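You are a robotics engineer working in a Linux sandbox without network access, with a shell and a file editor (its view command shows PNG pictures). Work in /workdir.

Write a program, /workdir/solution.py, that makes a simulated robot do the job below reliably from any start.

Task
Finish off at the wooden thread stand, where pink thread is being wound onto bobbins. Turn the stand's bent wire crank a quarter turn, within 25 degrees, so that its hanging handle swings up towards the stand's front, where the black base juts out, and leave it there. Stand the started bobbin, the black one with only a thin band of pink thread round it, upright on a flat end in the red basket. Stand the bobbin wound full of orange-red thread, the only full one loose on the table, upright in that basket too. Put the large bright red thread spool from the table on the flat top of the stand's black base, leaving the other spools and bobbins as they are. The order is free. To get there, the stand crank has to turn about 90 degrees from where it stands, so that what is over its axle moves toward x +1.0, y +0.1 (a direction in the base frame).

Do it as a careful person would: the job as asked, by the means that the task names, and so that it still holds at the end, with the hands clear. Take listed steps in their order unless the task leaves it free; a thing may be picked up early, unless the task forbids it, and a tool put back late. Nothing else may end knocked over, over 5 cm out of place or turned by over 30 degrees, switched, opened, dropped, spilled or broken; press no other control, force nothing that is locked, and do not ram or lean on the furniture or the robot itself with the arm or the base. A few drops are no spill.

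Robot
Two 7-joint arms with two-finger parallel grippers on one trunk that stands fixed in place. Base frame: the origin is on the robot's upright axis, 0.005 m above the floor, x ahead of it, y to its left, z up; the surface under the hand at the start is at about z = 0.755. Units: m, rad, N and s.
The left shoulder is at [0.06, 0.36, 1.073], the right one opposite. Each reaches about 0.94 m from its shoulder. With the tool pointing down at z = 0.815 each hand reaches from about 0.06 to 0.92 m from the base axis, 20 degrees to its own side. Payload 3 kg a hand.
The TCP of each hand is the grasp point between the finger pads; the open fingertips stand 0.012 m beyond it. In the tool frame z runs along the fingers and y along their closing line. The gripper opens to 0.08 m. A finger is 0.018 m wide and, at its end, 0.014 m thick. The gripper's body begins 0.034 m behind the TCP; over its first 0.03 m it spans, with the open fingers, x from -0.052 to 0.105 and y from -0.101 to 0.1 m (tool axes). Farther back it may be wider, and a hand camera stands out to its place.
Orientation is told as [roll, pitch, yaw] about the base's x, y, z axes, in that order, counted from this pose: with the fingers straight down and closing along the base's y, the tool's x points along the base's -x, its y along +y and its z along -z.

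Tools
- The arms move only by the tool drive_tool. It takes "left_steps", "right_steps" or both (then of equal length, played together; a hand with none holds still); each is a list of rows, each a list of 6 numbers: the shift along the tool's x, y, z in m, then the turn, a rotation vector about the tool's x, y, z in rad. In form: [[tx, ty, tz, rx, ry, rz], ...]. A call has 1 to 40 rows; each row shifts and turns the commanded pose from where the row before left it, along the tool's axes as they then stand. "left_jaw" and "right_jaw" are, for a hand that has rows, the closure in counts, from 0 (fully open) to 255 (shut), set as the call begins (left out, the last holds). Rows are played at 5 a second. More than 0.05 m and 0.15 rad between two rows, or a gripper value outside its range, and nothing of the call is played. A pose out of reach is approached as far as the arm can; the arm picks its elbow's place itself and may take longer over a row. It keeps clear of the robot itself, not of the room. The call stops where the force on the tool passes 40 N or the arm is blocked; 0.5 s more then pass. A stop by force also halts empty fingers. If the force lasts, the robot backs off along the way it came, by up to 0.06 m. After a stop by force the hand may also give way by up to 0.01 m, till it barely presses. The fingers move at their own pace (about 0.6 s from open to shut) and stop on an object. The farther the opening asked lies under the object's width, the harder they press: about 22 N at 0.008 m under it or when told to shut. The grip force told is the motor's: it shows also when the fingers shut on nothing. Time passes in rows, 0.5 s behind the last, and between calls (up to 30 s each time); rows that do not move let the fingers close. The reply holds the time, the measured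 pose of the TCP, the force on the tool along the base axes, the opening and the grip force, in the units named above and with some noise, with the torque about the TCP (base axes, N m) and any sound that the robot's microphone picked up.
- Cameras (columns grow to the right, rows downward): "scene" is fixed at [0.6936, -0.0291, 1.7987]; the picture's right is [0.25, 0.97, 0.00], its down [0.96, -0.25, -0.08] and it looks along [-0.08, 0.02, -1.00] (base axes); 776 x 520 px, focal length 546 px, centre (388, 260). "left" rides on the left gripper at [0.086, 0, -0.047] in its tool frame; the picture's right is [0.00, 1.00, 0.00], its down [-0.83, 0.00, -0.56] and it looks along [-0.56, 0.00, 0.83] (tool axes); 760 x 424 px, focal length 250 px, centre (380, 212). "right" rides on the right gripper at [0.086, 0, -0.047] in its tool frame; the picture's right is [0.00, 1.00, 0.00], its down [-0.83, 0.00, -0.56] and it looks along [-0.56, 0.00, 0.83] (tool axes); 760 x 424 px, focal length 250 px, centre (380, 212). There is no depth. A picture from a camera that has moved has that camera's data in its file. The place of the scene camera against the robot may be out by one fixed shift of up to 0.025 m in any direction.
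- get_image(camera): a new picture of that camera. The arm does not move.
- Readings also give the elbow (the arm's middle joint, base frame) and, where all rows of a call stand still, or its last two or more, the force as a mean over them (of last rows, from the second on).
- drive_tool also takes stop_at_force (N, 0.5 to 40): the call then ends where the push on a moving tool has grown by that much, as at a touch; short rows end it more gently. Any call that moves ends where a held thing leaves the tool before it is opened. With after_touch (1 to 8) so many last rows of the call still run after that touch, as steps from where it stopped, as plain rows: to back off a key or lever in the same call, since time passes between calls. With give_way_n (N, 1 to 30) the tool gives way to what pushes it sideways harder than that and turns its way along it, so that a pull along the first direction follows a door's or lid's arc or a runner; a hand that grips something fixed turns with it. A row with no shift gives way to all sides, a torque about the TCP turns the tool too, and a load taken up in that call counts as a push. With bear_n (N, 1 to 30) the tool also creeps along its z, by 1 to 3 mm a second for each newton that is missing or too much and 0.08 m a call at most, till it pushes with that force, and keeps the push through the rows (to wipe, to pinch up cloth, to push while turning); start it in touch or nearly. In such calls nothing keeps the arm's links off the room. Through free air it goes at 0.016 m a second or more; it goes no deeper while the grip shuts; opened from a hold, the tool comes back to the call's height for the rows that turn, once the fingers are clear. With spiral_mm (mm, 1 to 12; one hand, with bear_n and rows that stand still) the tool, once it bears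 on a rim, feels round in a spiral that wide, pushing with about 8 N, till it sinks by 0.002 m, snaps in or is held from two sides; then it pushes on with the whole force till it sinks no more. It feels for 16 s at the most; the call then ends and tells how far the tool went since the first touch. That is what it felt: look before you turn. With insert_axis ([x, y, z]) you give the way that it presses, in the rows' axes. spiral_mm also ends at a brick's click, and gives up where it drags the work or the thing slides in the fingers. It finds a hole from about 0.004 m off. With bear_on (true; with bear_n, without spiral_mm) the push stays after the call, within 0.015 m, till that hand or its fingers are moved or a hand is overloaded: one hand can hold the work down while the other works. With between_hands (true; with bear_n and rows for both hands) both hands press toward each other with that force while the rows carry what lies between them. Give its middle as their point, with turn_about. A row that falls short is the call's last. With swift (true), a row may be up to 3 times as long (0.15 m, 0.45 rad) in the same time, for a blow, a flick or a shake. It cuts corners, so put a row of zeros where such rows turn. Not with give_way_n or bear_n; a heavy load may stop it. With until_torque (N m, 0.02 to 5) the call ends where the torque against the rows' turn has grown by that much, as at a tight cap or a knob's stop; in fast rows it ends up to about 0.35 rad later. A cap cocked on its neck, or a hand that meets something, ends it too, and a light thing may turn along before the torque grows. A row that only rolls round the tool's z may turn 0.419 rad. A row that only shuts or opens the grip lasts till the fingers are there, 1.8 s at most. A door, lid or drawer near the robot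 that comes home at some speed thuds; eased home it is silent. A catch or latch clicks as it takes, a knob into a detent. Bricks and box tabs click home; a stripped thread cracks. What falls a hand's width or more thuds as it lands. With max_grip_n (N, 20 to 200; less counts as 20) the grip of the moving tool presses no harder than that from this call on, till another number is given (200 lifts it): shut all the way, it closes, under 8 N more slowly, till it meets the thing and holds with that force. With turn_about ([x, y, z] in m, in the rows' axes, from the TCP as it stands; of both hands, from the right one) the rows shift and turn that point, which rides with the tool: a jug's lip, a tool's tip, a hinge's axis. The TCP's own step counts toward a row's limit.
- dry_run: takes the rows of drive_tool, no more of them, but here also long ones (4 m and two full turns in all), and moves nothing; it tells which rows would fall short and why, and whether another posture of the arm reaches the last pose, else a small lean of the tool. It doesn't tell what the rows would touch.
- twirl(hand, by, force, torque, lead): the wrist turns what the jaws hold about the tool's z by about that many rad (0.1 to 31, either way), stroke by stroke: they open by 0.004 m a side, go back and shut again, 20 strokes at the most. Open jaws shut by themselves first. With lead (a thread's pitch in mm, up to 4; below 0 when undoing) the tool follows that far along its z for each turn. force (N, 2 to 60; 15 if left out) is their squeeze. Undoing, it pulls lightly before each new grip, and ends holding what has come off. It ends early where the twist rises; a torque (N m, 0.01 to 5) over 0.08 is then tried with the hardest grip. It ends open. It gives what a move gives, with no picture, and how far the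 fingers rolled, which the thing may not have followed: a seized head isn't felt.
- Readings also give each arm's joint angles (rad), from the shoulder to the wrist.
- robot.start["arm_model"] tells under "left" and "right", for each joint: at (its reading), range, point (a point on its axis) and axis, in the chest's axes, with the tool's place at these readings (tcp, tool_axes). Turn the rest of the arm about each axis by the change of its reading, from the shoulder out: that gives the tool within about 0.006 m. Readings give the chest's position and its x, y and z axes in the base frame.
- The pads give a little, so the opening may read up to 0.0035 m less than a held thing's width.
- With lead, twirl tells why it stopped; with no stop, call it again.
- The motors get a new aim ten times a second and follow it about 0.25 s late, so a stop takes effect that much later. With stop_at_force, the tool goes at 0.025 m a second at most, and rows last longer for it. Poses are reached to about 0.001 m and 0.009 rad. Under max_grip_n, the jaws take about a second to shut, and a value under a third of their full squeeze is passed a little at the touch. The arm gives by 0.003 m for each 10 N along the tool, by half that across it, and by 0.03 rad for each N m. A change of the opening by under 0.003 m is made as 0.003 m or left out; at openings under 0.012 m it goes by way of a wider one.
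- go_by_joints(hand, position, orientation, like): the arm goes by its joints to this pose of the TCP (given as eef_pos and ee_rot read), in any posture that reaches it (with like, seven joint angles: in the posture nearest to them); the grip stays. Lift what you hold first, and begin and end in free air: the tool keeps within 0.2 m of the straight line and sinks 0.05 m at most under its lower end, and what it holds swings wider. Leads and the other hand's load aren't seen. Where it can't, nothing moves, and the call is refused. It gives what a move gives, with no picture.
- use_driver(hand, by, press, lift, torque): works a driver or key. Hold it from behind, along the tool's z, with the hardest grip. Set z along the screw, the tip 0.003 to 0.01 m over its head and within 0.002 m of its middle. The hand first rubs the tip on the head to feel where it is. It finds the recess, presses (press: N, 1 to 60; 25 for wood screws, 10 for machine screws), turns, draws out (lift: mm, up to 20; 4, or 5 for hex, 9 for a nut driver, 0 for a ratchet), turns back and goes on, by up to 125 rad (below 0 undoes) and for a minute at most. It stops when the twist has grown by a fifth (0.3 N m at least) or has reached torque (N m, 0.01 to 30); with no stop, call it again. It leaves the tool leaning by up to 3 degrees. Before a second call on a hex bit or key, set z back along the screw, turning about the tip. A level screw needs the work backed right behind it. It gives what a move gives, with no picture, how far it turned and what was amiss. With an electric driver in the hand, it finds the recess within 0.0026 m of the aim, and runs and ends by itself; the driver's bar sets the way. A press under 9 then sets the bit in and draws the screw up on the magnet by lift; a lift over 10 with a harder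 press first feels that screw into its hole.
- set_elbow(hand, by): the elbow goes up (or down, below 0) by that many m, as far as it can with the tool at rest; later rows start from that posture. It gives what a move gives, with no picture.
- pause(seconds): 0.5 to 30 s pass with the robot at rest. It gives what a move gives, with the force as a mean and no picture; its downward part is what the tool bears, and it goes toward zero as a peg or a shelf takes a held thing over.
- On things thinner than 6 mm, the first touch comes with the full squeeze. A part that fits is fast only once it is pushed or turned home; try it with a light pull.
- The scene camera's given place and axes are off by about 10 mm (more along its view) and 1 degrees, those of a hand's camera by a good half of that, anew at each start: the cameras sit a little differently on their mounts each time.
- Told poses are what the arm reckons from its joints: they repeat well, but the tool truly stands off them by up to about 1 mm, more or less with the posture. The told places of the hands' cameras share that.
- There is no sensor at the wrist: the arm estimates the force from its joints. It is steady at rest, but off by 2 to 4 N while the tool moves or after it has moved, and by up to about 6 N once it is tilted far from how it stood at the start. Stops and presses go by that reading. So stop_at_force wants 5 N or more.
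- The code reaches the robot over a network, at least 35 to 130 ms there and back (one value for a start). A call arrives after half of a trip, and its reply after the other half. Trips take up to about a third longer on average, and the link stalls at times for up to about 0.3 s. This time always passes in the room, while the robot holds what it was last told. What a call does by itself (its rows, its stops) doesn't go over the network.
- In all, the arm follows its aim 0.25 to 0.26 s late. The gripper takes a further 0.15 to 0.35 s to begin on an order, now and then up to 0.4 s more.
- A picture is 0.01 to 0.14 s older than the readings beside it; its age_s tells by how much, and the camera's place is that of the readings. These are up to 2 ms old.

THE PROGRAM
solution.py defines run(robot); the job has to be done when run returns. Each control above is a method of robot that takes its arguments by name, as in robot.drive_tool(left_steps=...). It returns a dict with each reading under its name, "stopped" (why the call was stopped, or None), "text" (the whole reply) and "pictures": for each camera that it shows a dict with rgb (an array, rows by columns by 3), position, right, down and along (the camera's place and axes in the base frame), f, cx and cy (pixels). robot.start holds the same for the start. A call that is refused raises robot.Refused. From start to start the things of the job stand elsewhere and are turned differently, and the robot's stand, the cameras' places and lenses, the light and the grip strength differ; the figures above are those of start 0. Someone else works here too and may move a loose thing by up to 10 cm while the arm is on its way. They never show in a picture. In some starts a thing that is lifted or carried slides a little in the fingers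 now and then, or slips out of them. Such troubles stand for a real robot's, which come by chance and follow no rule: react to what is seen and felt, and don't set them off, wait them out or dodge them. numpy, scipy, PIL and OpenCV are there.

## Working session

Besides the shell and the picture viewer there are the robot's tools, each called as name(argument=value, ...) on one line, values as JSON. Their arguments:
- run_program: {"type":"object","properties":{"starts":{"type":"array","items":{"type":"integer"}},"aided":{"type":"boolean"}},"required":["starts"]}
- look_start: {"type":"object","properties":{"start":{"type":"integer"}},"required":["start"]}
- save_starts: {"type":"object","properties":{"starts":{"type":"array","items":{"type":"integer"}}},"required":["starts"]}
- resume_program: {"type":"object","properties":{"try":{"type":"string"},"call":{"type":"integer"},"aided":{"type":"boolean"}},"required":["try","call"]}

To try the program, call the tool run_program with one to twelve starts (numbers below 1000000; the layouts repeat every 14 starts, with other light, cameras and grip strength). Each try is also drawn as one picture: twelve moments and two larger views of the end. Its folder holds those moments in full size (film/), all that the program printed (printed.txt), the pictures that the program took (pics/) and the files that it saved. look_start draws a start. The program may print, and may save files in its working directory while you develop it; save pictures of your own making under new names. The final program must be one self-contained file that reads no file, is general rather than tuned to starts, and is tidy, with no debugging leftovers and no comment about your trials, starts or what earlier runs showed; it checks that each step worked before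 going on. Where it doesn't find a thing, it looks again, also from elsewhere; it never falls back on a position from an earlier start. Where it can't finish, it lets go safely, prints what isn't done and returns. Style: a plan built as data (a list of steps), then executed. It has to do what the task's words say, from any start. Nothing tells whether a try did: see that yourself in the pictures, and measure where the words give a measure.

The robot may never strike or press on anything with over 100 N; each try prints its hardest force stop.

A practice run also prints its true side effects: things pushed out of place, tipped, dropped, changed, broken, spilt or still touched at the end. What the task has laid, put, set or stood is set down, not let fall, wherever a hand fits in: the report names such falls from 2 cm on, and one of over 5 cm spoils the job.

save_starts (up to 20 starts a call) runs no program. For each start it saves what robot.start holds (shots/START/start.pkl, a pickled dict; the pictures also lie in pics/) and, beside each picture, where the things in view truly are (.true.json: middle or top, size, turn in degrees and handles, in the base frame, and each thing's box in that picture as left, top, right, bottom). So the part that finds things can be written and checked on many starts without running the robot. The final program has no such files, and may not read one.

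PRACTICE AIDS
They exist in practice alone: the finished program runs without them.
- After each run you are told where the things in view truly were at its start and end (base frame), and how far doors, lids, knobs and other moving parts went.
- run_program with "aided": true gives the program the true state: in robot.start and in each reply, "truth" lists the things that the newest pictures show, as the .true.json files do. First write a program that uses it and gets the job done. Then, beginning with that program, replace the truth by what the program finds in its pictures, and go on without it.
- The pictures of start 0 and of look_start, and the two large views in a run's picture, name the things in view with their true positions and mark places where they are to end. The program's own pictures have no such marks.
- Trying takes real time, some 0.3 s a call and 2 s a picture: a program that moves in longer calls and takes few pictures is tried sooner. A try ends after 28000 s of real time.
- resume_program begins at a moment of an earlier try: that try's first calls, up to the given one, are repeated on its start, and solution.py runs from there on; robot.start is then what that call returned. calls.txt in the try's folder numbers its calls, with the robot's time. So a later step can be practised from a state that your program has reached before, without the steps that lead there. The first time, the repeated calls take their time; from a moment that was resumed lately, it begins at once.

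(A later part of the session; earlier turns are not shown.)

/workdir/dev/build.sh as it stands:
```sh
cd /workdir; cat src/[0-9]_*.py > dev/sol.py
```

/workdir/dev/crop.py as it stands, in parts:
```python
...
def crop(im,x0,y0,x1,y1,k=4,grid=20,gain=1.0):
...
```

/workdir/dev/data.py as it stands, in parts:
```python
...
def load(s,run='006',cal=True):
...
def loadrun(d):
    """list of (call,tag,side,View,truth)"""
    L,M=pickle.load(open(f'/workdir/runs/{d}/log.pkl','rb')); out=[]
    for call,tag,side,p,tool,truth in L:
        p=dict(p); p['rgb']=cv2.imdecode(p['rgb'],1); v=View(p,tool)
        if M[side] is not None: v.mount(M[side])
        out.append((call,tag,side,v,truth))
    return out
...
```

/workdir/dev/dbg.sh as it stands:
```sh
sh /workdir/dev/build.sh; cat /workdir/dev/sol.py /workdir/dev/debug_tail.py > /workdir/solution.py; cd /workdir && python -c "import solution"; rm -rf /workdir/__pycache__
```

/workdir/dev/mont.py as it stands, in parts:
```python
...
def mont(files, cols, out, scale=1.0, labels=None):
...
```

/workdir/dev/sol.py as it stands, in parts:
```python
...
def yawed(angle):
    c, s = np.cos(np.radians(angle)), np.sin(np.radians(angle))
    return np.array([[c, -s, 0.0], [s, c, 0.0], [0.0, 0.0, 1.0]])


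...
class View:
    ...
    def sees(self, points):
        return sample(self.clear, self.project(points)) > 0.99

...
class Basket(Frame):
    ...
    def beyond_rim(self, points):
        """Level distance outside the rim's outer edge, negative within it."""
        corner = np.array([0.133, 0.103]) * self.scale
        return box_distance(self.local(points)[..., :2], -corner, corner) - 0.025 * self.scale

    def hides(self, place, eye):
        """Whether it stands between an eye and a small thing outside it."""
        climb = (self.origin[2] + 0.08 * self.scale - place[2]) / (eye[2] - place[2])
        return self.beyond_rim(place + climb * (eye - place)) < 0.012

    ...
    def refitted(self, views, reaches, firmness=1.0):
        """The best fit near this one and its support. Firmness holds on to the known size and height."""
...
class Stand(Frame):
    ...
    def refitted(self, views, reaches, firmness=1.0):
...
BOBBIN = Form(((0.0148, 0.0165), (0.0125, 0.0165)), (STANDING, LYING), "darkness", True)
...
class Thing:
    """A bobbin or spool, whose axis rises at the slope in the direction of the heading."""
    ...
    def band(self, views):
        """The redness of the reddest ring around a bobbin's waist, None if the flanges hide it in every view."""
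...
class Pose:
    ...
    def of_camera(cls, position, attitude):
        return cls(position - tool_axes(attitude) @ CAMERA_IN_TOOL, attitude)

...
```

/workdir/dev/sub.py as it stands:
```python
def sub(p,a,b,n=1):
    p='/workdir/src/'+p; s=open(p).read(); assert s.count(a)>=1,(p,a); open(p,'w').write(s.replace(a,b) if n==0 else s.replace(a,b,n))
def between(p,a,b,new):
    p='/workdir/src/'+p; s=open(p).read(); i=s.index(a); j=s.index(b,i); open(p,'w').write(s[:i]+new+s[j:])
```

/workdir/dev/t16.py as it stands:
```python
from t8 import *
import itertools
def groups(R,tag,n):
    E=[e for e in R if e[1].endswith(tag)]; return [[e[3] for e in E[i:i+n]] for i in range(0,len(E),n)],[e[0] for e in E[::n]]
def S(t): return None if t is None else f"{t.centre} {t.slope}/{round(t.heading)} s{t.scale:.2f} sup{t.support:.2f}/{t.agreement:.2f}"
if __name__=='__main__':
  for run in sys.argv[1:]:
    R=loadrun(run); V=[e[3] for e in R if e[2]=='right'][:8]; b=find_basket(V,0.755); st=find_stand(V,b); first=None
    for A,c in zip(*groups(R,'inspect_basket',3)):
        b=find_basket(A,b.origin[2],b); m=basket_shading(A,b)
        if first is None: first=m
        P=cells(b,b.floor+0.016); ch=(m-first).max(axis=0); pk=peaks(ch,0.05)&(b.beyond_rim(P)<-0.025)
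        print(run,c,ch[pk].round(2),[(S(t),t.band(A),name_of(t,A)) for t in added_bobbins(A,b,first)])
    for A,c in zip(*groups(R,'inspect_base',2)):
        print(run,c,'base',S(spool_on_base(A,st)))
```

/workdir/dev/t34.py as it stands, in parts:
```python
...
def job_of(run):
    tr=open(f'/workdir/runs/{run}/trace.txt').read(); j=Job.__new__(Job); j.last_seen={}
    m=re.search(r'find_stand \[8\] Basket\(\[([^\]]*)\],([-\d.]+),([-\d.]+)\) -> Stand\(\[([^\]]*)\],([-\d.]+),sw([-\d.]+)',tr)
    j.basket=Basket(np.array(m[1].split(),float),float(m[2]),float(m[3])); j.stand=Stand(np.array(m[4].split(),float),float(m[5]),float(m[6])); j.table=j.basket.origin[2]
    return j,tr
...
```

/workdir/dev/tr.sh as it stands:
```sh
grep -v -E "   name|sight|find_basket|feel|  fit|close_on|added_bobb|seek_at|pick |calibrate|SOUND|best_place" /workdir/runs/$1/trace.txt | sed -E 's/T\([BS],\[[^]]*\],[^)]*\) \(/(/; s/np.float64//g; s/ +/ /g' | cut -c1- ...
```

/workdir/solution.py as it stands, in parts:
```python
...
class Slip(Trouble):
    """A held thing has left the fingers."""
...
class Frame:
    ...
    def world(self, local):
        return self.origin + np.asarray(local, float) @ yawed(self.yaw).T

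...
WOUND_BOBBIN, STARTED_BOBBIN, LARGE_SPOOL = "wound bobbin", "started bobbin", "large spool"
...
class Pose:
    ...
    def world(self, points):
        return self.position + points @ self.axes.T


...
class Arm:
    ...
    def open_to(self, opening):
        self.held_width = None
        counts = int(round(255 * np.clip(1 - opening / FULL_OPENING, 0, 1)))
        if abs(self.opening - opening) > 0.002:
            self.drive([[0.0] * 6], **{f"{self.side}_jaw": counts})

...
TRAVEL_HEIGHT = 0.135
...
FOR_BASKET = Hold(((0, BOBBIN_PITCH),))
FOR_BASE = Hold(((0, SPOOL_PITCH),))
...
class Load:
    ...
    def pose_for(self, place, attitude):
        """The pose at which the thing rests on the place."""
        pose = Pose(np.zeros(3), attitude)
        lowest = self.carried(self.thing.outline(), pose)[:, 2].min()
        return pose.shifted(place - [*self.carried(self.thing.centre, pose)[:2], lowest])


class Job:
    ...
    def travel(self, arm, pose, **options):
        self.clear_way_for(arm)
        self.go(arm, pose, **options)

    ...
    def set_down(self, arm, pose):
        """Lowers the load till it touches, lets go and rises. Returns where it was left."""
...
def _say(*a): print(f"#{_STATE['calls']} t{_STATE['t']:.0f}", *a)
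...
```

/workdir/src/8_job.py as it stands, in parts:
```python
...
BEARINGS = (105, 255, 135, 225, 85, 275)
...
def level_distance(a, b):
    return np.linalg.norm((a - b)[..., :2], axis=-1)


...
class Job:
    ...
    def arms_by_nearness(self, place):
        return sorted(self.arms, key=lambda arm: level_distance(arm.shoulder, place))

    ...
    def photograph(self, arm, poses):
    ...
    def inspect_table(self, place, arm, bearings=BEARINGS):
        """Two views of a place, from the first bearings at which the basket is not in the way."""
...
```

```bash
cd /workdir/dev; python - <<'E'
from sub import *
f='8_job.py'
between(f,'''    def inspect_table(self''','''    def inspect_basket''','''    def inspect_table(self, place, arm, bearings=BEARINGS):
        """Two views of a place, by this arm where it reaches, from the first bearings that the basket leaves open."""
        place, views = np.array([*place[:2], self.table + 0.015]), []
        eyes = np.clip([place + yawed(bearing) @ [0.145, 0, 0.21] for bearing in bearings],
                       (0.34, -0.3, 0), (self.stand.origin[0] - 0.27, 0.36, np.inf))
        for eye in sorted(eyes, key=lambda eye: self.basket.hides(place, eye))[:2]:
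            looker = arm if level_distance(arm.shoulder, eye) < 0.68 else self.arms_by_nearness(eye)[0]
            pitch = np.clip(35 - np.degrees(np.arctan2(place[0] - eye[0], 0.21)), 0, 30)
            views += self.photograph(looker, [Pose.of_camera(eye, (0, pitch, 0))])
        return views

''')
E
cat exp_drop.py; cat exp_corner.py
```

```text
# ---- experiment: drop each thing once at a random place
def _make_drop(seed, spec):
    rng = np.random.default_rng(seed); todo = dict(spec); _set_down = Job.set_down
    def set_down(self, arm, pose):
        name = self.load.name
        where = todo.get(name)
        final = (self.basket.beyond_rim(pose.position) < 0) if name != LARGE_SPOOL else self.stand.local(pose.position)[0] > -0.13
        if where and final:
            todo.pop(name)
            if where == 'basket': p = self.basket.world([rng.uniform(-0.105, -0.055), rng.uniform(-0.07, 0.07), 0])
            elif where == 'base': p = self.stand.world([rng.uniform(-0.1, -0.085), rng.uniform(-0.045, -0.03), 0])
            else: p = np.array([rng.uniform(0.45, 0.6), rng.uniform(-0.1, 0.1), 0])
            p[2] = self.table + TRAVEL_HEIGHT
            att = (rng.uniform(-15, 15), rng.uniform(40, 60), pose.attitude[2] + rng.uniform(-30, 30)) if name != LARGE_SPOOL else pose.attitude
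            self.travel(arm, Pose(p, att), leeway=0.05); _say('INJECT', name, where, p, att)
            arm.open_to(0.06); arm.last_way = np.zeros(3); raise Slip('injected')
        return _set_down(self, arm, pose)
    Job.set_down = set_down
_make_drop(int(_time.time()), {WOUND_BOBBIN: 'basket', STARTED_BOBBIN: 'basket', LARGE_SPOOL: 'base'})

# ---- experiment: drop each thing once at a random place
def _make_drop(seed, spec):
    rng = np.random.default_rng(seed); todo = dict(spec); _set_down = Job.set_down
    def set_down(self, arm, pose):
        name = self.load.name
        where = todo.get(name)
        final = (self.basket.beyond_rim(pose.position) < 0) if name != LARGE_SPOOL else self.stand.local(pose.position)[0] > -0.13
        if where and final:
            todo.pop(name)
            if where == 'basket': p = self.basket.world([rng.uniform(-0.112, -0.095), rng.choice([-1, 1]) * rng.uniform(0.06, 0.08), 0])
            elif where == 'base': p = self.stand.world([rng.uniform(-0.1, -0.085), rng.uniform(-0.045, -0.03), 0])
            else: p = np.array([rng.uniform(0.45, 0.6), rng.uniform(-0.1, 0.1), 0])
            p[2] = self.table + TRAVEL_HEIGHT
            att = (rng.uniform(-15, 15), rng.uniform(40, 60), pose.attitude[2] + rng.uniform(-30, 30)) if name != LARGE_SPOOL else pose.attitude
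            self.travel(arm, Pose(p, att), leeway=0.05); _say('INJECT', name, where, p, att)
            arm.open_to(0.06); arm.last_way = np.zeros(3); raise Slip('injected')
        return _set_down(self, arm, pose)
    Job.set_down = set_down
_make_drop(int(_time.time()), {WOUND_BOBBIN: 'basket', STARTED_BOBBIN: 'basket', LARGE_SPOOL: 'table'})
del PLAN[2:]
```

```bash
cd /workdir/dev; cat > exp_path.py <<'E'

# ---- experiment: lose each thing somewhere along its way
def _make_drop(seed, spec):
    rng = np.random.default_rng(seed); todo = {k: list(v) for k, v in spec.items()}; _pick = Job.pick
    def pick(self, arm, name, thing, hold, grasp):
        _pick(self, arm, name, thing, hold, grasp)
        if not todo.get(name) or hold not in (FOR_BASKET, FOR_BASE): return
        how = todo[name].pop(0)
        if how == 'lean':
            self.set_down(arm, self.load.pose_for(np.array([0.52, 0.08, self.table]), (0, grasp.attitude[1] + 61, rng.uniform(-80, 80))))
            raise Slip('injected lean')
        goal = self.stand.world([-0.098, -0.03, 0]) if name == LARGE_SPOOL else self.basket.world([-0.06, 0, 0])
        p = grasp.position + rng.uniform(*how) * (goal - grasp.position); p[2] = self.table + TRAVEL_HEIGHT
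        att = tuple(np.add(grasp.attitude, (rng.uniform(-10, 10), rng.uniform(0, 25), 0)))
        self.travel(arm, Pose(p, att), leeway=0.05); _say('INJECT', name, p, np.round(att))
        arm.open_to(0.06); arm.last_way = np.zeros(3); raise Slip('injected')
    Job.pick = pick
_make_drop(int(_time.time()), {WOUND_BOBBIN: [(0.4, 0.8)], STARTED_BOBBIN: [(0.3, 0.8)], LARGE_SPOOL: ['lean', (0.4, 0.9)]})
E
sh dbg.sh; cat exp_path.py >> ../solution.py
```

```text
(no output)
```

run_program(starts=[26,17,25,22], aided=true)

```text
start 26: the program ran to its end; ended at 787 s after 527 calls; force stops 0; side effects: none; picture: runs/019_start26/film.png
truly, at the start (base frame, m): stand crank middle [0.912, -0.012, 0.958], turned to 0.0 degrees (shut 0.0, open 360.0); started bobbin middle [0.586, 0.012, 0.772], turned -169.0 degrees; red basket top [0.779, -0.188, 0.761], turned -92.0 degrees; wound bobbin middle [0.52, -0.112, 0.772], turned 31.0 degrees; large thread spool middle [0.495, 0.143, 0.777], turned -88.0 degrees; thread stand base top [0.833, 0.059, 0.836], turned -88.0 degrees; right lid clip middle [0.636, 0.391, 0.852], turned to 0.0 degrees (shut 0.0, open 95.0); empty bobbin middle [0.662, 0.25, 0.772], turned -50.0 degrees; empty bobbin middle [0.704, 0.209, 0.772], turned -27.0 degrees; empty bobbin middle [0.696, 0.243, 0.772], turned -49.0 degrees; empty bobbin middle [0.684, 0.278, 0.772], turned -74.0 degrees; front lid clip middle [0.538, 0.453, 0.852], turned to 0.0 degrees (shut 0.0, open 95.0); empty bobbin middle [0.674, 0.311, 0.772], turned -37.0 degrees; clip lid middle [0.634, 0.457, 0.861], turned -88.0 degrees; empty bobbin middle [0.72, 0.273, 0.772], turned -29.0 degrees; empty bobbin middle [0.739, 0.237, 0.772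], turned -83.0 degrees
truly, at the end (base frame, m): stand crank middle [0.902, -0.014, 0.975], turned to -88.6 degrees (shut 0.0, open 360.0); started bobbin middle [0.714, -0.174, 0.776], turned 104.0 degrees; red basket top [0.78, -0.188, 0.761], turned -92.0 degrees; wound bobbin middle [0.732, -0.21, 0.776], turned 71.0 degrees; large thread spool middle [0.819, 0.023, 0.856], turned -71.0 degrees; thread stand base top [0.835, 0.057, 0.836], turned -87.0 degrees; front lid clip middle [0.538, 0.453, 0.852], turned to 0.0 degrees (shut 0.0, open 95.0); clip lid middle [0.634, 0.457, 0.861], turned -88.0 degrees; left lid clip middle [0.631, 0.523, 0.852], turned to 0.0 degrees (shut 0.0, open 95.0); right lid clip middle [0.636, 0.391, 0.852], turned to 0.0 degrees (shut 0.0, open 95.0); clear box middle [0.633, 0.457, 0.81], turned -88.0 degrees; yellow lure middle [0.818, 0.428, 0.907], turned -129.0 degrees; short silver lure middle [0.569, 0.47, 0.77], turned -8.0 degrees; squat reel box lid middle [0.806, 0.577, 0.877], turned to -0.0 degrees (shut 0.0, open 120.0); treble hook middle [0.582, 0.418, 0.772], turned -171.0 degrees
truly, parts that move: stand crank turns from 0 (shut) to 360 (open) degrees: 0 at the start, -88.8 to 0 on the way, -88.6 at the end; right lid clip turns from 0 (shut) to 95 (open) degrees: 0 at the start, 0 to 0 on the way, 0 at the end; front lid clip turns from 0 (shut) to 95 (open) degrees: 0 at the start, 0 to 0 on the way, 0 at the end; back lid clip turns from 0 (shut) to 95 (open) degrees: 0 at the start, 0 to 0 on the way, 0 at the end; supply spool turns from 0 (shut) to 360 (open) degrees: 0 at the start, 0 to 707.3 on the way, 707.3 at the end; tall reel box lid turns from 0 (shut) to 120 (open) degrees: -0 at the start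, -0 to -0 on the way, -0 at the end; left lid clip turns from 0 (shut) to 95 (open) degrees: 0 at the start, 0 to 0 on the way, 0 at the end; squat reel box lid turns from 0 (shut) to 120 (open) degrees: -0 at the start, -0 to -0 on the way, -0 at the end
While trying to stand the wound bobbin in the basket: injected.
While trying to stand the wound bobbin in the basket: the wound bobbin is nowhere in sight.
While trying to stand the started bobbin in the basket: the started bobbin is no longer where it was.
While trying to stand the started bobbin in the basket: injected.
While trying to stand the started bobbin in the basket: something bars the way to the started bobbin.
While trying to stand the started bobbin in the basket: something bars the way to the started bobbin.
While trying to stand the started bobbin in the basket: something bars the way to the started bobbin.
While trying to stand the started bobbin in the basket: something bars

start 17: the program ran to its end; ended at 511 s after 326 calls; force stops 0; side effects: none; picture: runs/019_start17/film.png
truly, at the start (base frame, m): stand crank middle [0.924, -0.081, 0.952], turned to 0.0 degrees (shut 0.0, open 360.0); started bobbin middle [0.53, -0.014, 0.766], turned -129.0 degrees; red basket top [0.769, -0.237, 0.755], turned -100.0 degrees; wound bobbin middle [0.446, -0.053, 0.766], turned 19.0 degrees; large thread spool middle [0.533, 0.131, 0.772], turned -96.0 degrees; thread stand base top [0.856, 0.0, 0.83], turned -96.0 degrees; right lid clip middle [0.707, 0.356, 0.846], turned to 0.0 degrees (shut 0.0, open 95.0); empty bobbin middle [0.713, 0.213, 0.766], turned -58.0 degrees; empty bobbin middle [0.746, 0.202, 0.766], turned -57.0 degrees; empty bobbin middle [0.738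, 0.238, 0.766], turned -82.0 degrees; empty bobbin middle [0.749, 0.167, 0.766], turned -35.0 degrees; empty bobbin middle [0.733, 0.272, 0.766], turned -45.0 degrees; empty bobbin middle [0.774, 0.228, 0.766], turned -36.0 degrees; empty bobbin middle [0.767, 0.262, 0.766], turned -71.0 degrees; front lid clip middle [0.619, 0.431, 0.846], turned to 0.0 degrees (shut 0.0, open 95.0); clip lid middle [0.713, 0.422, 0.855], turned -96.0 degrees
truly, at the end (base frame, m): stand crank middle [0.915, -0.081, 0.97], turned to -87.3 degrees (shut 0.0, open 360.0); started bobbin middle [0.698, -0.218, 0.77], turned -73.0 degrees; red basket top [0.769, -0.237, 0.755], turned -100.0 degrees; wound bobbin middle [0.721, -0.249, 0.77], turned 49.0 degrees; large thread spool middle [0.836, -0.031, 0.85], turned 100.0 degrees; thread stand base top [0.857, -0.002, 0.83], turned -95.0 degrees; front lid clip middle [0.619, 0.431, 0.846], turned to 0.0 degrees (shut 0.0, open 95.0); clip lid middle [0.713, 0.422, 0.855], turned -96.0 degrees; left lid clip middle [0.72, 0.488, 0.846], turned to 0.0 degrees (shut 0.0, open 95.0); right lid clip middle [0.707, 0.356, 0.846], turned to 0.0 degrees (shut 0.0, open 95.0)
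truly, parts that move: stand crank turns from 0 (shut) to 360 (open) degrees: 0 at the start, -89.5 to 0.3 on the way, -87.3 at the end; right lid clip turns from 0 (shut) to 95 (open) degrees: 0 at the start, 0 to 0 on the way, 0 at the end; front lid clip turns from 0 (shut) to 95 (open) degrees: 0 at the start, 0 to 0 on the way, 0 at the end; left lid clip turns from 0 (shut) to 95 (open) degrees: 0 at the start, 0 to 0 on the way, 0 at the end; back lid clip turns from 0 (shut) to 95 (open) degrees: 0 at the start, 0 to 0 on the way, 0 at the end; supply spool turns from 0 (shut) to 360 (open) degrees: 0 at the start, 0 to 0 on the way, 0 at the end
While trying to stand the wound bobbin in the basket: injected.
While trying to stand the started bobbin in the basket: injected.
While trying to put the large spool on the stand's base: injected lean.
While trying to put the large spool on the stand's base: it slipped out of the fingers.
While trying to put the large spool on the stand's base: it slipped out of the fingers.
While trying to put the large spool on the stand's base: injected.

start 25: the program ran to its end; ended at 1078 s after 701 calls; force stops 0; side effects: wound bobbin tipped; wound bobbin is still touched; picture: runs/019_start25/film.png
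truly, at the start (base frame, m): stand crank middle [0.888, 0.015, 0.962], turned to 0.0 degrees (shut 0.0, open 360.0); started bobbin middle [0.586, 0.079, 0.777], turned -27.0 degrees; red basket top [0.755, -0.16, 0.765], turned -93.0 degrees; wound bobbin middle [0.504, -0.088, 0.777], turned -92.0 degrees; large thread spool middle [0.471, 0.172, 0.782], turned -88.0 degrees; thread stand base top [0.81, 0.086, 0.84], turned -88.0 degrees; right lid clip middle [0.614, 0.419, 0.856], turned to 0.0 degrees (shut 0.0, open 95.0); clip lid middle [0.611, 0.485, 0.865], turned -88.0 degrees; front lid clip middle [0.516, 0.482, 0.856], turned to 0.0 degrees (shut 0.0, open 95.0); empty bobbin middle [0.639, 0.279, 0.777], turned -50.0 degrees; empty bobbin middle [0.661, 0.306, 0.777], turned -74.0 degrees; empty bobbin middle [0.651, 0.339, 0.777], turned -37.0 degrees; empty bobbin middle [0.673, 0.271, 0.777], turned -49.0 degrees; empty bobbin middle [0.681, 0.238, 0.777], turned -28.0 degrees; empty bobbin middle [0.686, 0.334, 0.777], turned -63.0 degrees; empty bobbin middle [0.697, 0.301, 0.777], turned -29.0 degrees
truly, at the end (base frame, m): stand crank middle [0.888, 0.015, 0.962], turned to 0.0 degrees (shut 0.0, open 360.0); started bobbin middle [0.586, 0.079, 0.777], turned -27.0 degrees; red basket top [0.755, -0.16, 0.765], turned -93.0 degrees; wound bobbin middle [0.468, -0.121, 0.778], turned 128.0 degrees; large thread spool middle [0.471, 0.172, 0.782], turned -88.0 degrees; thread stand base top [0.81, 0.086, 0.84], turned -88.0 degrees; rod offcut middle [0.715, -0.034, 0.768], turned -103.0 degrees; wound bobbin middle [0.738, -0.077, 0.781], turned -48.0 degrees; wound bobbin middle [0.753, -0.145, 0.781], turned -40.0 degrees; wound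 bobbin middle [0.756, -0.109, 0.781], turned -51.0 degrees; red basket middle [0.755, -0.16, 0.805], turned -93.0 degrees; rod offcut middle [0.748, -0.026, 0.768], turned -103.0 degrees; wound bobbin middle [0.758, -0.185, 0.781], turned -35.0 degrees; rod offcut middle [0.748, -0.011, 0.768], turned -105.0 degrees; wound bobbin middle [0.771, -0.077, 0.781], turned -8.0 degrees; wound bobbin middle [0.783, -0.158, 0.781], turned -13.0 degrees
truly, parts that move: stand crank turns from 0 (shut) to 360 (open) degrees: 0 at the start, 0 to 0 on the way, 0 at the end; right lid clip turns from 0 (shut) to 95 (open) degrees: 0 at the start, 0 to 0 on the way, 0 at the end; front lid clip turns from 0 (shut) to 95 (open) degrees: 0 at the start, 0 to 0 on the way, 0 at the end; tall reel box lid turns from 0 (shut) to 120 (open) degrees: -0 at the start, -0 to -0 on the way, -0 at the end; supply spool turns from 0 (shut) to 360 (open) degrees: 0 at the start, 0 to 0 on the way, 0 at the end
While trying to stand the wound bobbin in the basket: injected.
While trying to stand the wound bobbin in the basket: the wound bobbin won't come to stand handily.
While trying to stand the wound bobbin in the basket: the wound bobbin won't come to stand handily.
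Traceback (most recent call last):
  File "solution.py", line 1572, in run
    try: _run(_Spy(robot))
         ~~~~^^^^^^^^^^^^^
  File "solution.py", line 1484, in run
    carry_out(job, step, attempts=8)
    ~~~~~~~~~^^^^^^^^^^^^^^^^^^^^^^^
  File "solution.py", line 1471, in carry_out
    step.action(job, *step.arguments)
    ~~~~~~~~~~~^^^^^^^^^^^^^^^^^^^^^^
  File "solution.py", line 1379, in stand_in_basket
    arm, views = se

start 22: the program ran to its end; ended at 771 s after 520 calls; force stops 0; side effects: wound bobbin tipped; picture: runs/019_start22/film.png
truly, at the start (base frame, m): stand crank middle [0.93, -0.073, 0.953], turned to 0.0 degrees (shut 0.0, open 360.0); started bobbin middle [0.657, 0.024, 0.767], turned -50.0 degrees; red basket top [0.773, -0.227, 0.756], turned -101.0 degrees; wound bobbin middle [0.516, -0.012, 0.767], turned 112.0 degrees; large thread spool middle [0.541, 0.142, 0.772], turned -96.0 degrees; thread stand base top [0.863, 0.008, 0.831], turned -96.0 degrees; filament tape roll middle [0.576, -0.488, 0.811], turned 112.0 degrees; right lid clip middle [0.718, 0.366, 0.847], turned to 0.0 degrees (shut 0.0, open 95.0); empty bobbin middle [0.722, 0.223, 0.767], turned -58.0 degrees; empty bobbin middle [0.758, 0.176, 0.767], turned -36.0 degrees; empty bobbin middle [0.755, 0.211, 0.767], turned -57.0 degrees; empty bobbin middle [0.748, 0.247, 0.767], turned -83.0 degrees; empty bobbin middle [0.796, 0.198, 0.767], turned -91.0 degrees; empty bobbin middle [0.743, 0.282, 0.767], turned -46.0 degrees; empty bobbin middle [0.783, 0.237, 0.767], turned -37.0 degrees; empty bobbin middle [0.777, 0.271, 0.767], turned -72.0 degrees
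truly, at the end (base frame, m): stand crank middle [0.92, -0.074, 0.971], turned to -90.4 degrees (shut 0.0, open 360.0); started bobbin middle [0.465, -0.121, 0.767], turned -127.0 degrees; red basket top [0.772, -0.228, 0.756], turned -101.0 degrees; wound bobbin middle [0.727, -0.242, 0.771], turned -99.0 degrees; large thread spool middle [0.846, -0.025, 0.851], turned -80.0 degrees; thread stand base top [0.863, 0.006, 0.831], turned -96.0 degrees; front lid clip middle [0.63, 0.442, 0.847], turned to 0.0 degrees (shut 0.0, open 95.0); clip lid middle [0.725, 0.432, 0.856], turned -96.0 degrees; left lid clip middle [0.732, 0.498, 0.847], turned to 0.0 degrees (shut 0.0, open 95.0); right lid clip middle [0.718, 0.366, 0.847], turned to 0.0 degrees (shut 0.0, open 95.0)
truly, parts that move: stand crank turns from 0 (shut) to 360 (open) degrees: 0 at the start, -90.4 to 0.1 on the way, -90.4 at the end; right lid clip turns from 0 (shut) to 95 (open) degrees: 0 at the start, 0 to 0 on the way, 0 at the end; supply spool turns from 0 (shut) to 360 (open) degrees: 0 at the start, 0 to 3.2 on the way, 3.2 at the end; front lid clip turns from 0 (shut) to 95 (open) degrees: 0 at the start, 0 to 0 on the way, 0 at the end; left lid clip turns from 0 (shut) to 95 (open) degrees: 0 at the start, 0 to 0 on the way, 0 at the end; back lid clip turns from 0 (shut) to 95 (open) degrees: 0 at the start, 0 to 0 on the way, 0 at the end
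While trying to stand the wound bobbin in the basket: injected.
While trying to stand the started bobbin in the basket: injected.
While trying to stand the started bobbin in the basket: something bars the way to the started bobbin.
While trying to stand the started bobbin in the basket: the started bobbin is nowhere in sight.
While trying to stand the started bobbin in the basket: the started bobbin is nowhere in sight.
While trying to stand the started bobbin in the basket: the started bobbin is nowhere in sight.
While trying to stand the started bobbin in the basket: the started bobbin is nowhere in sight.
While trying to stand the started bobbin in the basket: the started bobbin is nowher
```

```bash
cd /workdir; sh dev/tr.sh 019_start25 | sed -n 4,22p; echo; sh dev/tr.sh 019_start22 | sed -n 4,34p | grep -v "None,None"; echo; sh dev/tr.sh 019_start26 | grep -v "None,None" | sed -n 4,36p
```

```text
#53 t76 INJECT wound bobbin [ 0.6493 -0.1411 0.8971] [ 3. 15. 0.]
While trying to stand the wound bobbin in the basket: injected.
#65 t88 locate wound bobbin right -> (T(B,[ 0.6815 -0.0831 0.782 ],0/-11,s0.981,sup0.96/0.96),.) 
#65 t88 best_grasp right (FOR_BASKET) -> (None,None) 
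#65 t88 best_grasp right (UPRIGHTING,LAYING) -> (None,None) 
#66 t93 best_grasp left (UPRIGHTING,LAYING) -> (None,None) 
#66 t93 best_grasp right (TILTED,BY_FINGERTIPS,BY_THE_ENDS) -> (None,None) 
#68 t95 best_grasp left (TILTED,BY_FINGERTIPS,BY_THE_ENDS) -> (BY_THE_ENDS,P([ 0.6815 -0.0831 0.7991],[ -8. 0. -100.6])) 
#83 t124 set_down left P([ 0.49 -0.11 0.7955],[ -8. 0. -38.7]) -> [ 0.4902 -0.1092 0.7779] 
#96 t143 locate wound bobbin right -> (T(B,[ 0.4909 -0.1103 0.7775],0/52,s0.970,sup1.00/0.97),.) 
#96 t143 best_grasp right (FOR_BASKET) -> (None,None) 
#96 t143 best_grasp right (UPRIGHTING,LAYING) -> (None,None) 
#97 t147 best_grasp left (UPRIGHTING,LAYING) -> (None,None) 
#98 t147 best_grasp right (TILTED,BY_FINGERTIPS,BY_THE_ENDS) -> (BY_FINGERTIPS,P([ 0.4909 -0.1103 0.786 ],[ 0. 0. 52.4])) 
#114 t176 set_down right P([ 0.47 -0.12 0.7866],[ 0. 0. 38.7]) -> [ 0.4706 -0.1201 0.7778] 
#125 t189 locate wound bobbin right -> (T(B,[ 0.4693 -0.121 0.7776],0/40,s0.965,sup1.00/0.98),.) 
#125 t189 best_grasp right (FOR_BASKET) -> (None,None) 
#125 t189 best_grasp right (UPRIGHTING,LAYING) -> (None,None) 
#126 t193 best_grasp left (UPRIGHTING,LAYING) -> (None,None) 

#53 t76 INJECT wound bobbin [ 0.6146 -0.1127 0.8894] [-7. 35. 0.]
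While trying to stand the wound bobbin in the basket: injected.
#69 t94 locate wound bobbin right -> (T(B,[ 0.4816 -0.1608 0.7692],0/200,s0.926,sup1.00/1.00),.) 
#73 t101 best_grasp left (UPRIGHTING,LAYING) -> (UPRIGHTING,P([ 0.4816 -0.1608 0.7712],[ 0. 50. -160.1])) 
#90 t136 set_down left P([ 0.4686 -0.1189 0.7718],[ 0. -27. -38.7]) -> [ 0.4704 -0.1198 0.7701] 
#103 t155 locate wound bobbin right -> (T(B,[ 0.4695 -0.1188 0.7673],90/0,s0.925,sup1.00/1.00),.) 
#104 t155 best_grasp right (FOR_BASKET) -> (FOR_BASKET,P([ 0.4695 -0.1188 0.776 ],[ 0. 14. 0.])) 
#118 t180 set_down right P([ 0.7283 -0.2402 0.7799],[ 0. 14. 31.3]) -> [ 0.7287 -0.2406 0.7708] 
#134 t204 locate started bobbin right -> (T(B,[0.6575 0.0234 0.7677],90/0,s0.925,sup1.00/1.00),.) 
#135 t204 best_grasp right (FOR_BASKET) -> (FOR_BASKET,P([0.6575 0.0234 0.7764],[ 0. 14. 30.])) 
#142 t217 INJECT started bobbin [ 0.6914 -0.1194 0.8894] [-7. 22. 30.]
While trying to stand the started bobbin in the basket: injected.
#158 t243 locate started bobbin right -> (T(B,[ 0.7012 -0.1549 0.7709],90/0,s0.919,sup1.00/1.00),.) 
#160 t247 best_grasp right (TILTED,BY_FINGERTIPS,BY_THE_ENDS) -> (BY_FINGERTIPS,P([ 0.7012 -0.1549 0.7837],[ 24. 0. -15.])) 
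While trying to stand the started bobbin in the basket: something bars the way to the started bobbin.
#176 t271 locate started bobbin right -> (T(B,[ 0.7014 -0.1536 0.7712],90/0,s0.921,sup1.00/1.00),.) 
#178 t275 best_grasp right (TILTED,BY_FINGERTIPS,BY_THE_ENDS) -> (BY_FINGERTIPS,P([ 0.7014 -0.1536 0.7841],[ 24. 14. -15.])) 
#194 t305 set_down right P([ 0.47 -0.12 0.781],[24. 14. 38.7]) -> [ 0.47 -0.1206 0.7707] 
#361 t534 locate large spool right -> (T(S,[0.5418 0.142 0.7732],0/-6,s0.975,sup1.00/0.99),.) 
#362 t534 best_grasp right (FOR_BASE,LAYING) -> (FOR_BASE,P([0.5418 0.142 0.7752],[ 0. -10. -6.2])) 
#373 t556 set_down right P([0.5217 0.08 0.7845],[ 0. 51. -0.5]) -> [0.5204 0.0802 0.7815] 
While trying to put the large spool on the stand's base: injected lean.
#388 t580 locate large spool right -> (T(S,[0.5212 0.0798 0.7821],61/175,s0.988,sup1.00/1.00),.) 

#53 t74 INJECT wound bobbin [ 0.6176 -0.1492 0.8923] [-7. 35. 0.]
While trying to stand the wound bobbin in the basket: injected.
#121 t159 locate wound bobbin right -> (T(B,[ 0.3786 -0.2072 0.7719],90/0,s0.973,sup0.97/0.94),.) 
#122 t159 best_grasp right (FOR_BASKET) -> (FOR_BASKET,P([ 0.3786 -0.2072 0.7813],[ 0. 14. 0.])) 
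#136 t183 set_down right P([ 0.7314 -0.2108 0.7848],[ 0. 14. 39.7]) -> [ 0.7321 -0.2102 0.7758] 
#151 t206 locate started bobbin right -> (T(B,[0.5862 0.0109 0.7718],90/0,s0.968,sup1.00/1.00),.) 
#152 t206 best_grasp right (FOR_BASKET) -> (FOR_BASKET,P([0.5862 0.0109 0.7812],[ 0. 14. -15.])) 
While trying to stand the started bobbin in the basket: the started bobbin is no longer where it was.
#167 t226 locate started bobbin right -> (T(B,[ 0.6401 -0.0127 0.7718],90/0,s0.970,sup1.00/1.00),.) 
#170 t232 best_grasp right (FOR_BASKET) -> (FOR_BASKET,P([ 0.6401 -0.0127 0.7812],[ 0. 14. 75.])) 
#177 t245 INJECT started bobbin [ 0.6869 -0.1162 0.8923] [-7. 22. 75.]
While trying to stand the started bobbin in the basket: injected.
#194 t275 locate started bobbin right -> (T(B,[ 0.6958 -0.1377 0.7753],90/0,s0.961,sup0.99/0.99),.) 
#196 t279 best_grasp right (TILTED,BY_FINGERTIPS,BY_THE_ENDS) -> (BY_FINGERTIPS,P([ 0.6958 -0.1377 0.7888],[ 24. 30. -15.])) 
While trying to stand the started bobbin in the basket: something bars the way to the started bobbin.
#212 t302 locate started bobbin right -> (T(B,[ 0.6954 -0.1368 0.7753],90/0,s0.960,sup0.99/0.98),.) 
#214 t307 best_grasp right (TILTED,BY_FINGERTIPS,BY_THE_ENDS) -> (BY_FINGERTIPS,P([ 0.6954 -0.1368 0.7888],[ 24. 30. -15.])) 
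While trying to stand the started bobbin in the basket: something bars the way to the started bobbin.
#230 t330 locate started bobbin right -> (T(B,[ 0.6969 -0.1362 0.7753],90/0,s0.961,sup0.99/0.99),.) 
#232 t335 best_grasp right (TILTED,BY_FINGERTIPS,BY_THE_ENDS) -> (BY_FINGERTIPS,P([ 0.6969 -0.1362 0.7888],[ 24. 30. -15.])) 
While trying to stand the started bobbin in the basket: something bars the way to the started bobbin.
#248 t358 locate started bobbin right -> (T(B,[ 0.6973 -0.1354 0.7754],90/0,s0.958,sup0.99/0.98),.) 
#250 t363 best_grasp right (TILTED,BY_FINGERTIPS,BY_THE_ENDS) -> (BY_FINGERTIPS,P([ 0.6973 -0.1354 0.7888],[ 24. 30. -15.])) 
While trying to stand the started bobbin in the basket: something bars the way to the started bobbin.
#266 t386 locate started bobbin right -> (T(B,[ 0.6979 -0.1345 0.7751],90/0,s0.961,sup0.99/0.99),.) 
#268 t391 best_grasp right (TILTED,BY_FINGERTIPS,BY_THE_ENDS) -> (BY_FINGERTIPS,P([ 0.6979 -0.1345 0.7886],[ 24. 30. -15.])) 
While trying to stand the started bobbin in the basket: something bars the way to the started bobbin.
#284 t414 locate started bobbin right -> (T(B,[ 0.6988 -0.134 0.7753],90/0,s0.960,sup1.00/0.99),.) 
#286 t419 best_grasp right (TILTED,BY_FINGERTIPS,BY_THE_ENDS) -> (BY_FINGERTIPS,P([ 0.6988 -0.134 0.7888],[ 24. 30. -15.])) 
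While trying to stand the started bobbin in the basket: something bars the way to the started bobbin.
#305 t449 locate large spool left -> (T(S,[0.4948 0.1429 0.7765],0/2,s0.968,sup1.00/0.99),.) 
#306 t449 best_grasp left (FOR_BASE,LAYING) -> (FOR_BASE,P([0.4948 0.1429 0.7785],[ 0. -10. 2.1])) 
#317 t469 set_down left P([0.5216 0.08 0.7874],[ 0. 51. -0.5]) -> [0.5202 0.0793 0.7852] 
```

```bash
cd /workdir; grep -A12 "^#194" runs/019_start22/trace.txt | grep name | head -5; grep -B2 "bars the way" runs/019_start22/trace.txt runs/019_start26/trace.txt | grep feel | cut -c1-200 | head -5; grep -B8 "^#194" runs/019_start22/trace.txt | grep -E "feel|close"| cut -c1-200; cd dev; cat > t36.py <<'E'
from t34 import *
R=loadrun('019_start22'); ims=[]
for e in R:
    if 195<e[0]<245 or 125<e[0]<135:
        T=[t for t in e[4] if t['name']=='started bobbin']
        if T:
            p=np.array(T[0]['centre'])
            if e[3].sees(p[None])[0] and len(ims)<10: ims.append(crop(e[3],p,0.03,250,0.6)); print(e[0],T[0].get('tilt'),p,(e[3].position-p).round(2),Thing(BOBBIN,p,90,0,.925).refitted([e[3]],p[2]-0.0135).band([e[3]]))
mont(ims,5,'o.png')
E
python t36.py
```

```text
#205 t319    name T(B,[ 0.4665 -0.1212  0.7675],90/0,s0.925,sup1.00/1.00) -0.0142 None
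#205 t319    name T(B,[ 0.7278 -0.2422  0.7713],90/0,s0.925,sup0.99/0.95) None None
#229 t348    name T(B,[ 0.4672 -0.1214  0.7674],90/0,s0.919,sup1.00/1.00) -0.0113 None
#229 t348    name T(S,[0.5417 0.1419 0.773 ],0/-6,s0.961,sup1.00/0.99) 0.6789 large spool
#229 t348    name T(B,[ 0.7278 -0.2422  0.7713],90/0,s0.925,sup0.99/0.95) None None
runs/019_start22/trace.txt-#168 t262 feel right P([ 0.7012 -0.1549  0.7837],[ 24.   0. -15.]) 0.0050 8 -> None [-0.0108 -0.4413 20.6819]
runs/019_start26/trace.txt-#204 t294 feel right P([ 0.6958 -0.1377  0.7888],[ 24.  30. -15.]) 0.0050 8 -> None [ 0.103   0.7602 24.2303]
runs/019_start26/trace.txt-#222 t322 feel right P([ 0.6954 -0.1368  0.7888],[ 24.  30. -15.]) 0.0050 8 -> None [ 1.1114 -0.2702 23.8208]
runs/019_start26/trace.txt-#240 t350 feel right P([ 0.6969 -0.1362  0.7888],[ 24.  30. -15.]) 0.0050 8 -> None [ 0.2754  0.1733 24.2999]
runs/019_start26/trace.txt-#258 t378 feel right P([ 0.6973 -0.1354  0.7888],[ 24.  30. -15.]) 0.0050 8 -> None [ 0.7152  0.3144 24.2527]
#186 t291 feel right P([ 0.7014 -0.1536  0.7841],[ 24.  14. -15.]) 0.0050 8 -> None [ 0.0212 -0.0244  0.2448]
#187 t292 close_on right 0.0294 0.0060 -> None 0.0299
#191 t298 feel right P([ 0.47  -0.12   0.799],[24.  14.  38.7]) 0.0050 8 -> None [0.1    0.     0.2407]
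#192 t302 feel right P([ 0.47  -0.12   0.776],[24.  14.  38.7]) 0.0015 6 -> None [-0.     -0.6     7.6407]
130 0 [0.657 0.024 0.767] [-0.03  0.14  0.22] 0.18183176
134 0 [0.657 0.024 0.767] [-0.04 -0.14  0.21] 0.22654568
203 0 [ 0.465 -0.121  0.767] [-0.03  0.14  0.22] -0.01669256
205 0 [ 0.465 -0.121  0.767] [-0.03 -0.14  0.21] 0.007451319
209 0 [ 0.465 -0.121  0.767] [-0.07  0.4   0.32] -0.011788308
211 0 [ 0.465 -0.121  0.767] [0.03 0.38 0.33] 0.0039611766
213 0 [ 0.465 -0.121  0.767] [0.13 0.24 0.33] -0.022599315
215 0 [ 0.465 -0.121  0.767] [0.03 0.14 0.33] None
221 0 [ 0.465 -0.121  0.767] [-0.07 -0.16  0.32] -0.016458187
223 0 [ 0.465 -0.121  0.767] [ 0.02 -0.14  0.33] None
```

View /workdir/dev/o.png

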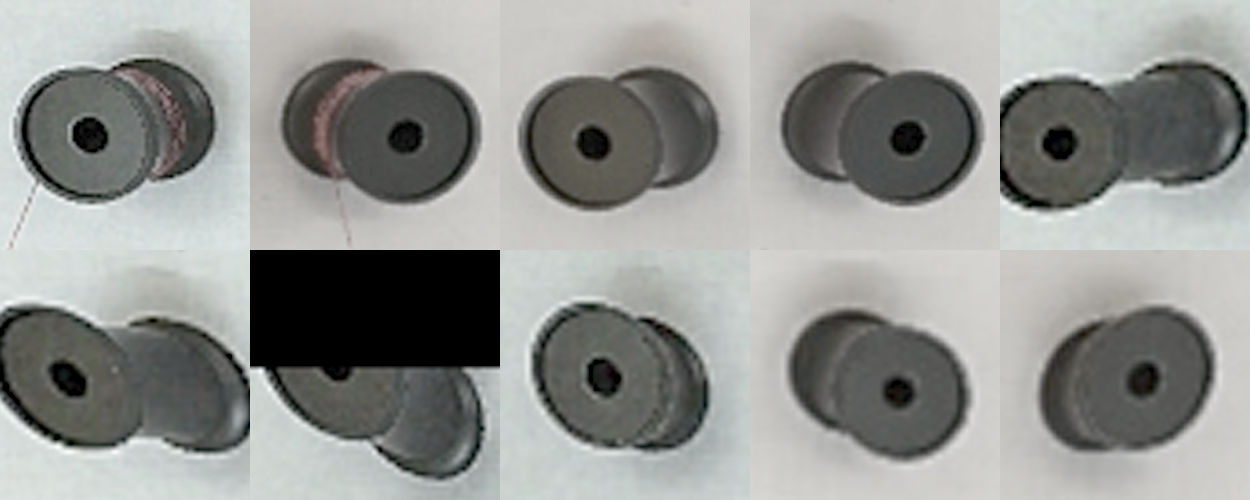

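```bash
cd /workdir/dev; cat > t37.py <<'E'
from t34 import *
ims=[]
for run,a,b,n in (('019_start22',135,195,12),('017_start22',74,150,6),('019_start26',150,200,6)):
  R=loadrun(run); k=0
  for e in R:
    if a<e[0]<b:
        T=[t for t in e[4] if t['name']=='started bobbin']
        if T:
            p=np.array(T[0]['centre']); d=e[3].position-p
            if e[3].sees(p[None])[0] and k<n and (np.hypot(*d[:2])>0.4*d[2]):
                k+=1; im=crop(e[3],p,0.035,210,0.6); cv2.putText(im,f'{run[:3]} {e[0]}',(2,14),0,0.5,(0,255,0)); ims.append(im)
  ims+=[np.zeros((210,210,3),np.uint8)]*(n-k)
mont(ims,6,'o.png')
E
python t37.py; grep -n SOUND ../runs/019_start22/trace.txt
```

```text
21:#54 t77 SOUND ['heard: thud']
71:#143 t218 SOUND ['heard: thud']
```

View /workdir/dev/o.png

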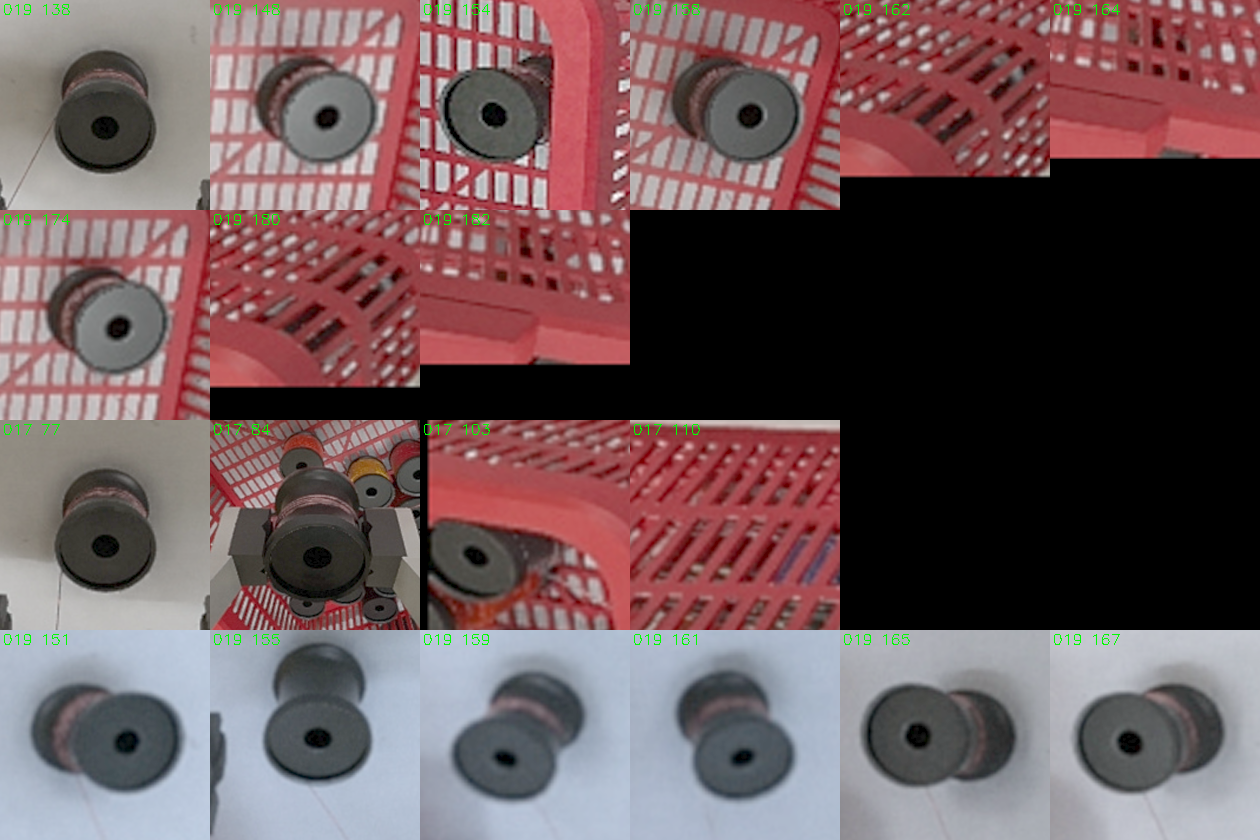

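```bash
cd /workdir/dev; cat > t38.py <<'E'
from t34 import *
for run in sorted(os.path.basename(d) for d in glob.glob('/workdir/runs/01[5-9]_*')):
  try: R=loadrun(run); j,tr=job_of(run)
  except Exception as ex: continue
  out=[]
  for e in R:
        T=[t for t in (e[4] or []) if t['name']=='started bobbin']
        if T and not T[0].get('tilt',0)%180>10:
            p=np.array(T[0]['centre']); v=e[3]
            if j.basket.beyond_rim(p)>0 and j.basket.hides(p,v.position) and p[2]<j.table+.03: continue
            if j.basket.beyond_rim(p)<0 and p[2]<j.table+.03: continue
            b=Thing(BOBBIN,p,90,0,.95).band([v])
            if b is not None: out.append((e[0],b))
  print(run,len(out),'low:',[(c,round(float(b),2)) for c,b in out if b<0.09][:14])
E
python t38.py
```

```text
015_start2 13 low: []
016_start2 17 low: []
016_start3 31 low: []
017_start14 15 low: []
017_start15 19 low: []
017_start18 20 low: [(77, 0.0)]
017_start19 18 low: []
017_start20 10 low: []
017_start21 18 low: []
017_start22 21 low: []
018_start16 9 low: []
018_start17 14 low: []
018_start23 16 low: []
018_start24 22 low: []
018_start25 21 low: []
018_start26 66 low: [(77, -0.06)]
018_start27 23 low: []
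019_start17 20 low: []
019_start22 79 low: [(203, -0.01), (205, 0.01), (209, -0.02), (211, 0.01), (213, -0.02), (217, -0.0), (221, -0.03), (233, -0.0), (235, -0.01), (237, -0.02), (241, -0.03), (245, 0.0), (257, -0.0), (259, -0.01)]
019_start25 168 low: []
019_start26 49 low: [(155, -0.06)]
```

```bash
cd /workdir/dev; cat > t39.py <<'E'
from t34 import *
R=loadrun('019_start22'); V={e[0]:e[3] for e in R}; j,tr=job_of('019_start22')
print([(e[0],e[1][-12:]) for e in R if 183<e[0]<212])
out=[]
for e in R:
    T=[t for t in (e[4] or []) if t['name']=='started bobbin']
    if T and e[0]>194:
        b=Thing(BOBBIN,np.array(T[0]['centre']),90,0,.95).band([e[3]])
        if b is not None: out.append((e[0],round(float(b),2)))
print([o for o in out if o[1]>0.05], out[-1])
p=np.array([0.62,-0.07,0.80])
ims=[crop(V[134],np.array([0.72,0.02,0.79]),0.1,420,0.8),crop(V[203],np.array([0.53,-0.1,0.77]),0.1,420,0.8),crop(V[213],p,0.16,420,0.8)]
R2=loadrun('019_start26'); V2={e[0]:e[3] for e in R2}
ims+=[crop(V2[155],np.array([0.61,0.0,0.77]),0.07,420,0.8),crop(V[196],np.array([0.7014,-0.1536,0.7712]),0.07,420,0.8),crop(V[174],np.array([0.7014,-0.1536,0.7712]),0.07,420,0.8)]
mont(ims,3,'o.png')
E
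python t39.py
```

```text
[(197, ''), (199, ''), (201, ''), (203, '/locate'), (205, '/locate'), (209, '/locate'), (211, '/locate')]
[] (499, 0.01)Traceback (most recent call last):
  File "/workdir/dev/t39.py", line 14, in <module>
    ims+=[crop(V2[155],np.array([0.61,0.0,0.77]),0.07,420,0.8),crop(V[196],np.array([0.7014,-0.1536,0.7712]),0.07,420,0.8),crop(V[174],np.array([0.7014,-0.1536,0.7712]),0.07,420,0.8)]
                                                                    ~^^^^^
KeyError: 196
```

View /workdir/dev/o.png

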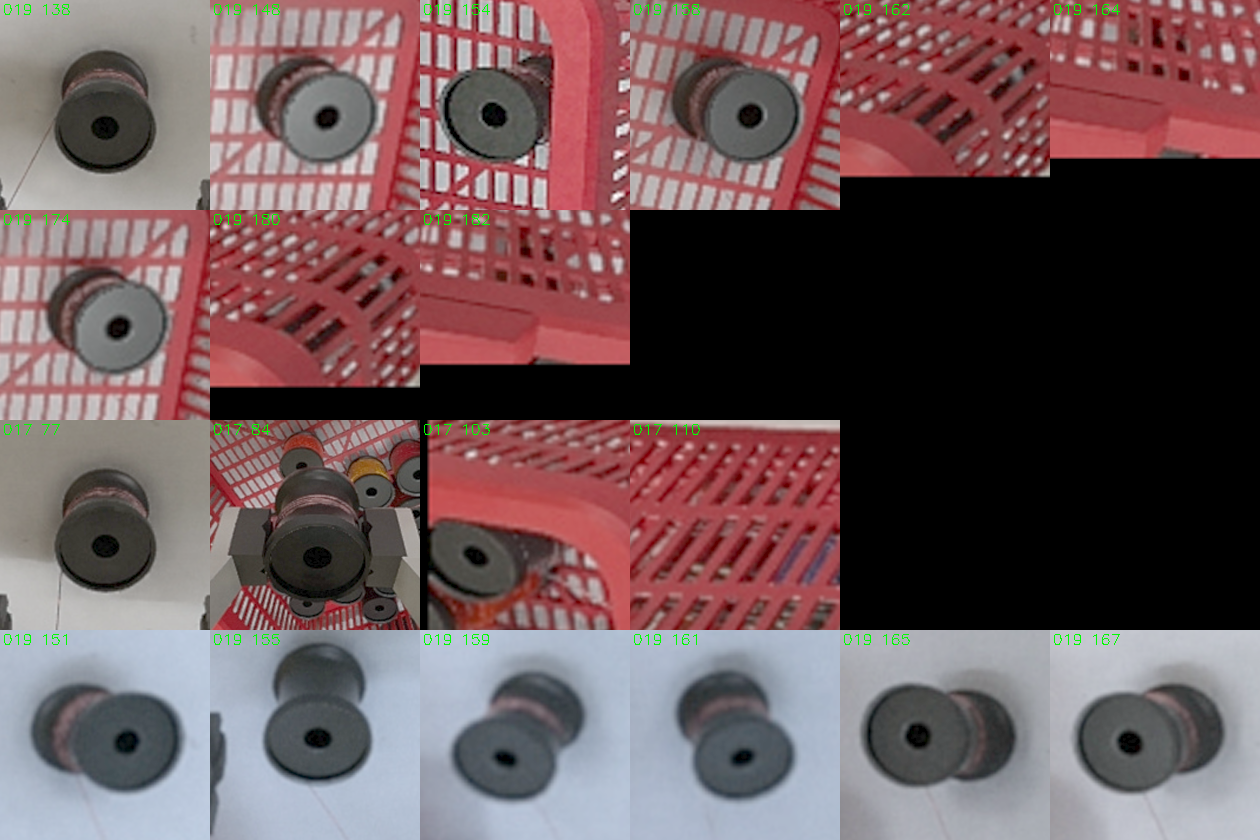

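```bash
cd /workdir/dev; sed -i 's/V\[196\]/V[199]/' t39.py; python t39.py
```

```text
[(197, ''), (199, ''), (201, ''), (203, '/locate'), (205, '/locate'), (209, '/locate'), (211, '/locate')]
[] (499, 0.01)
```

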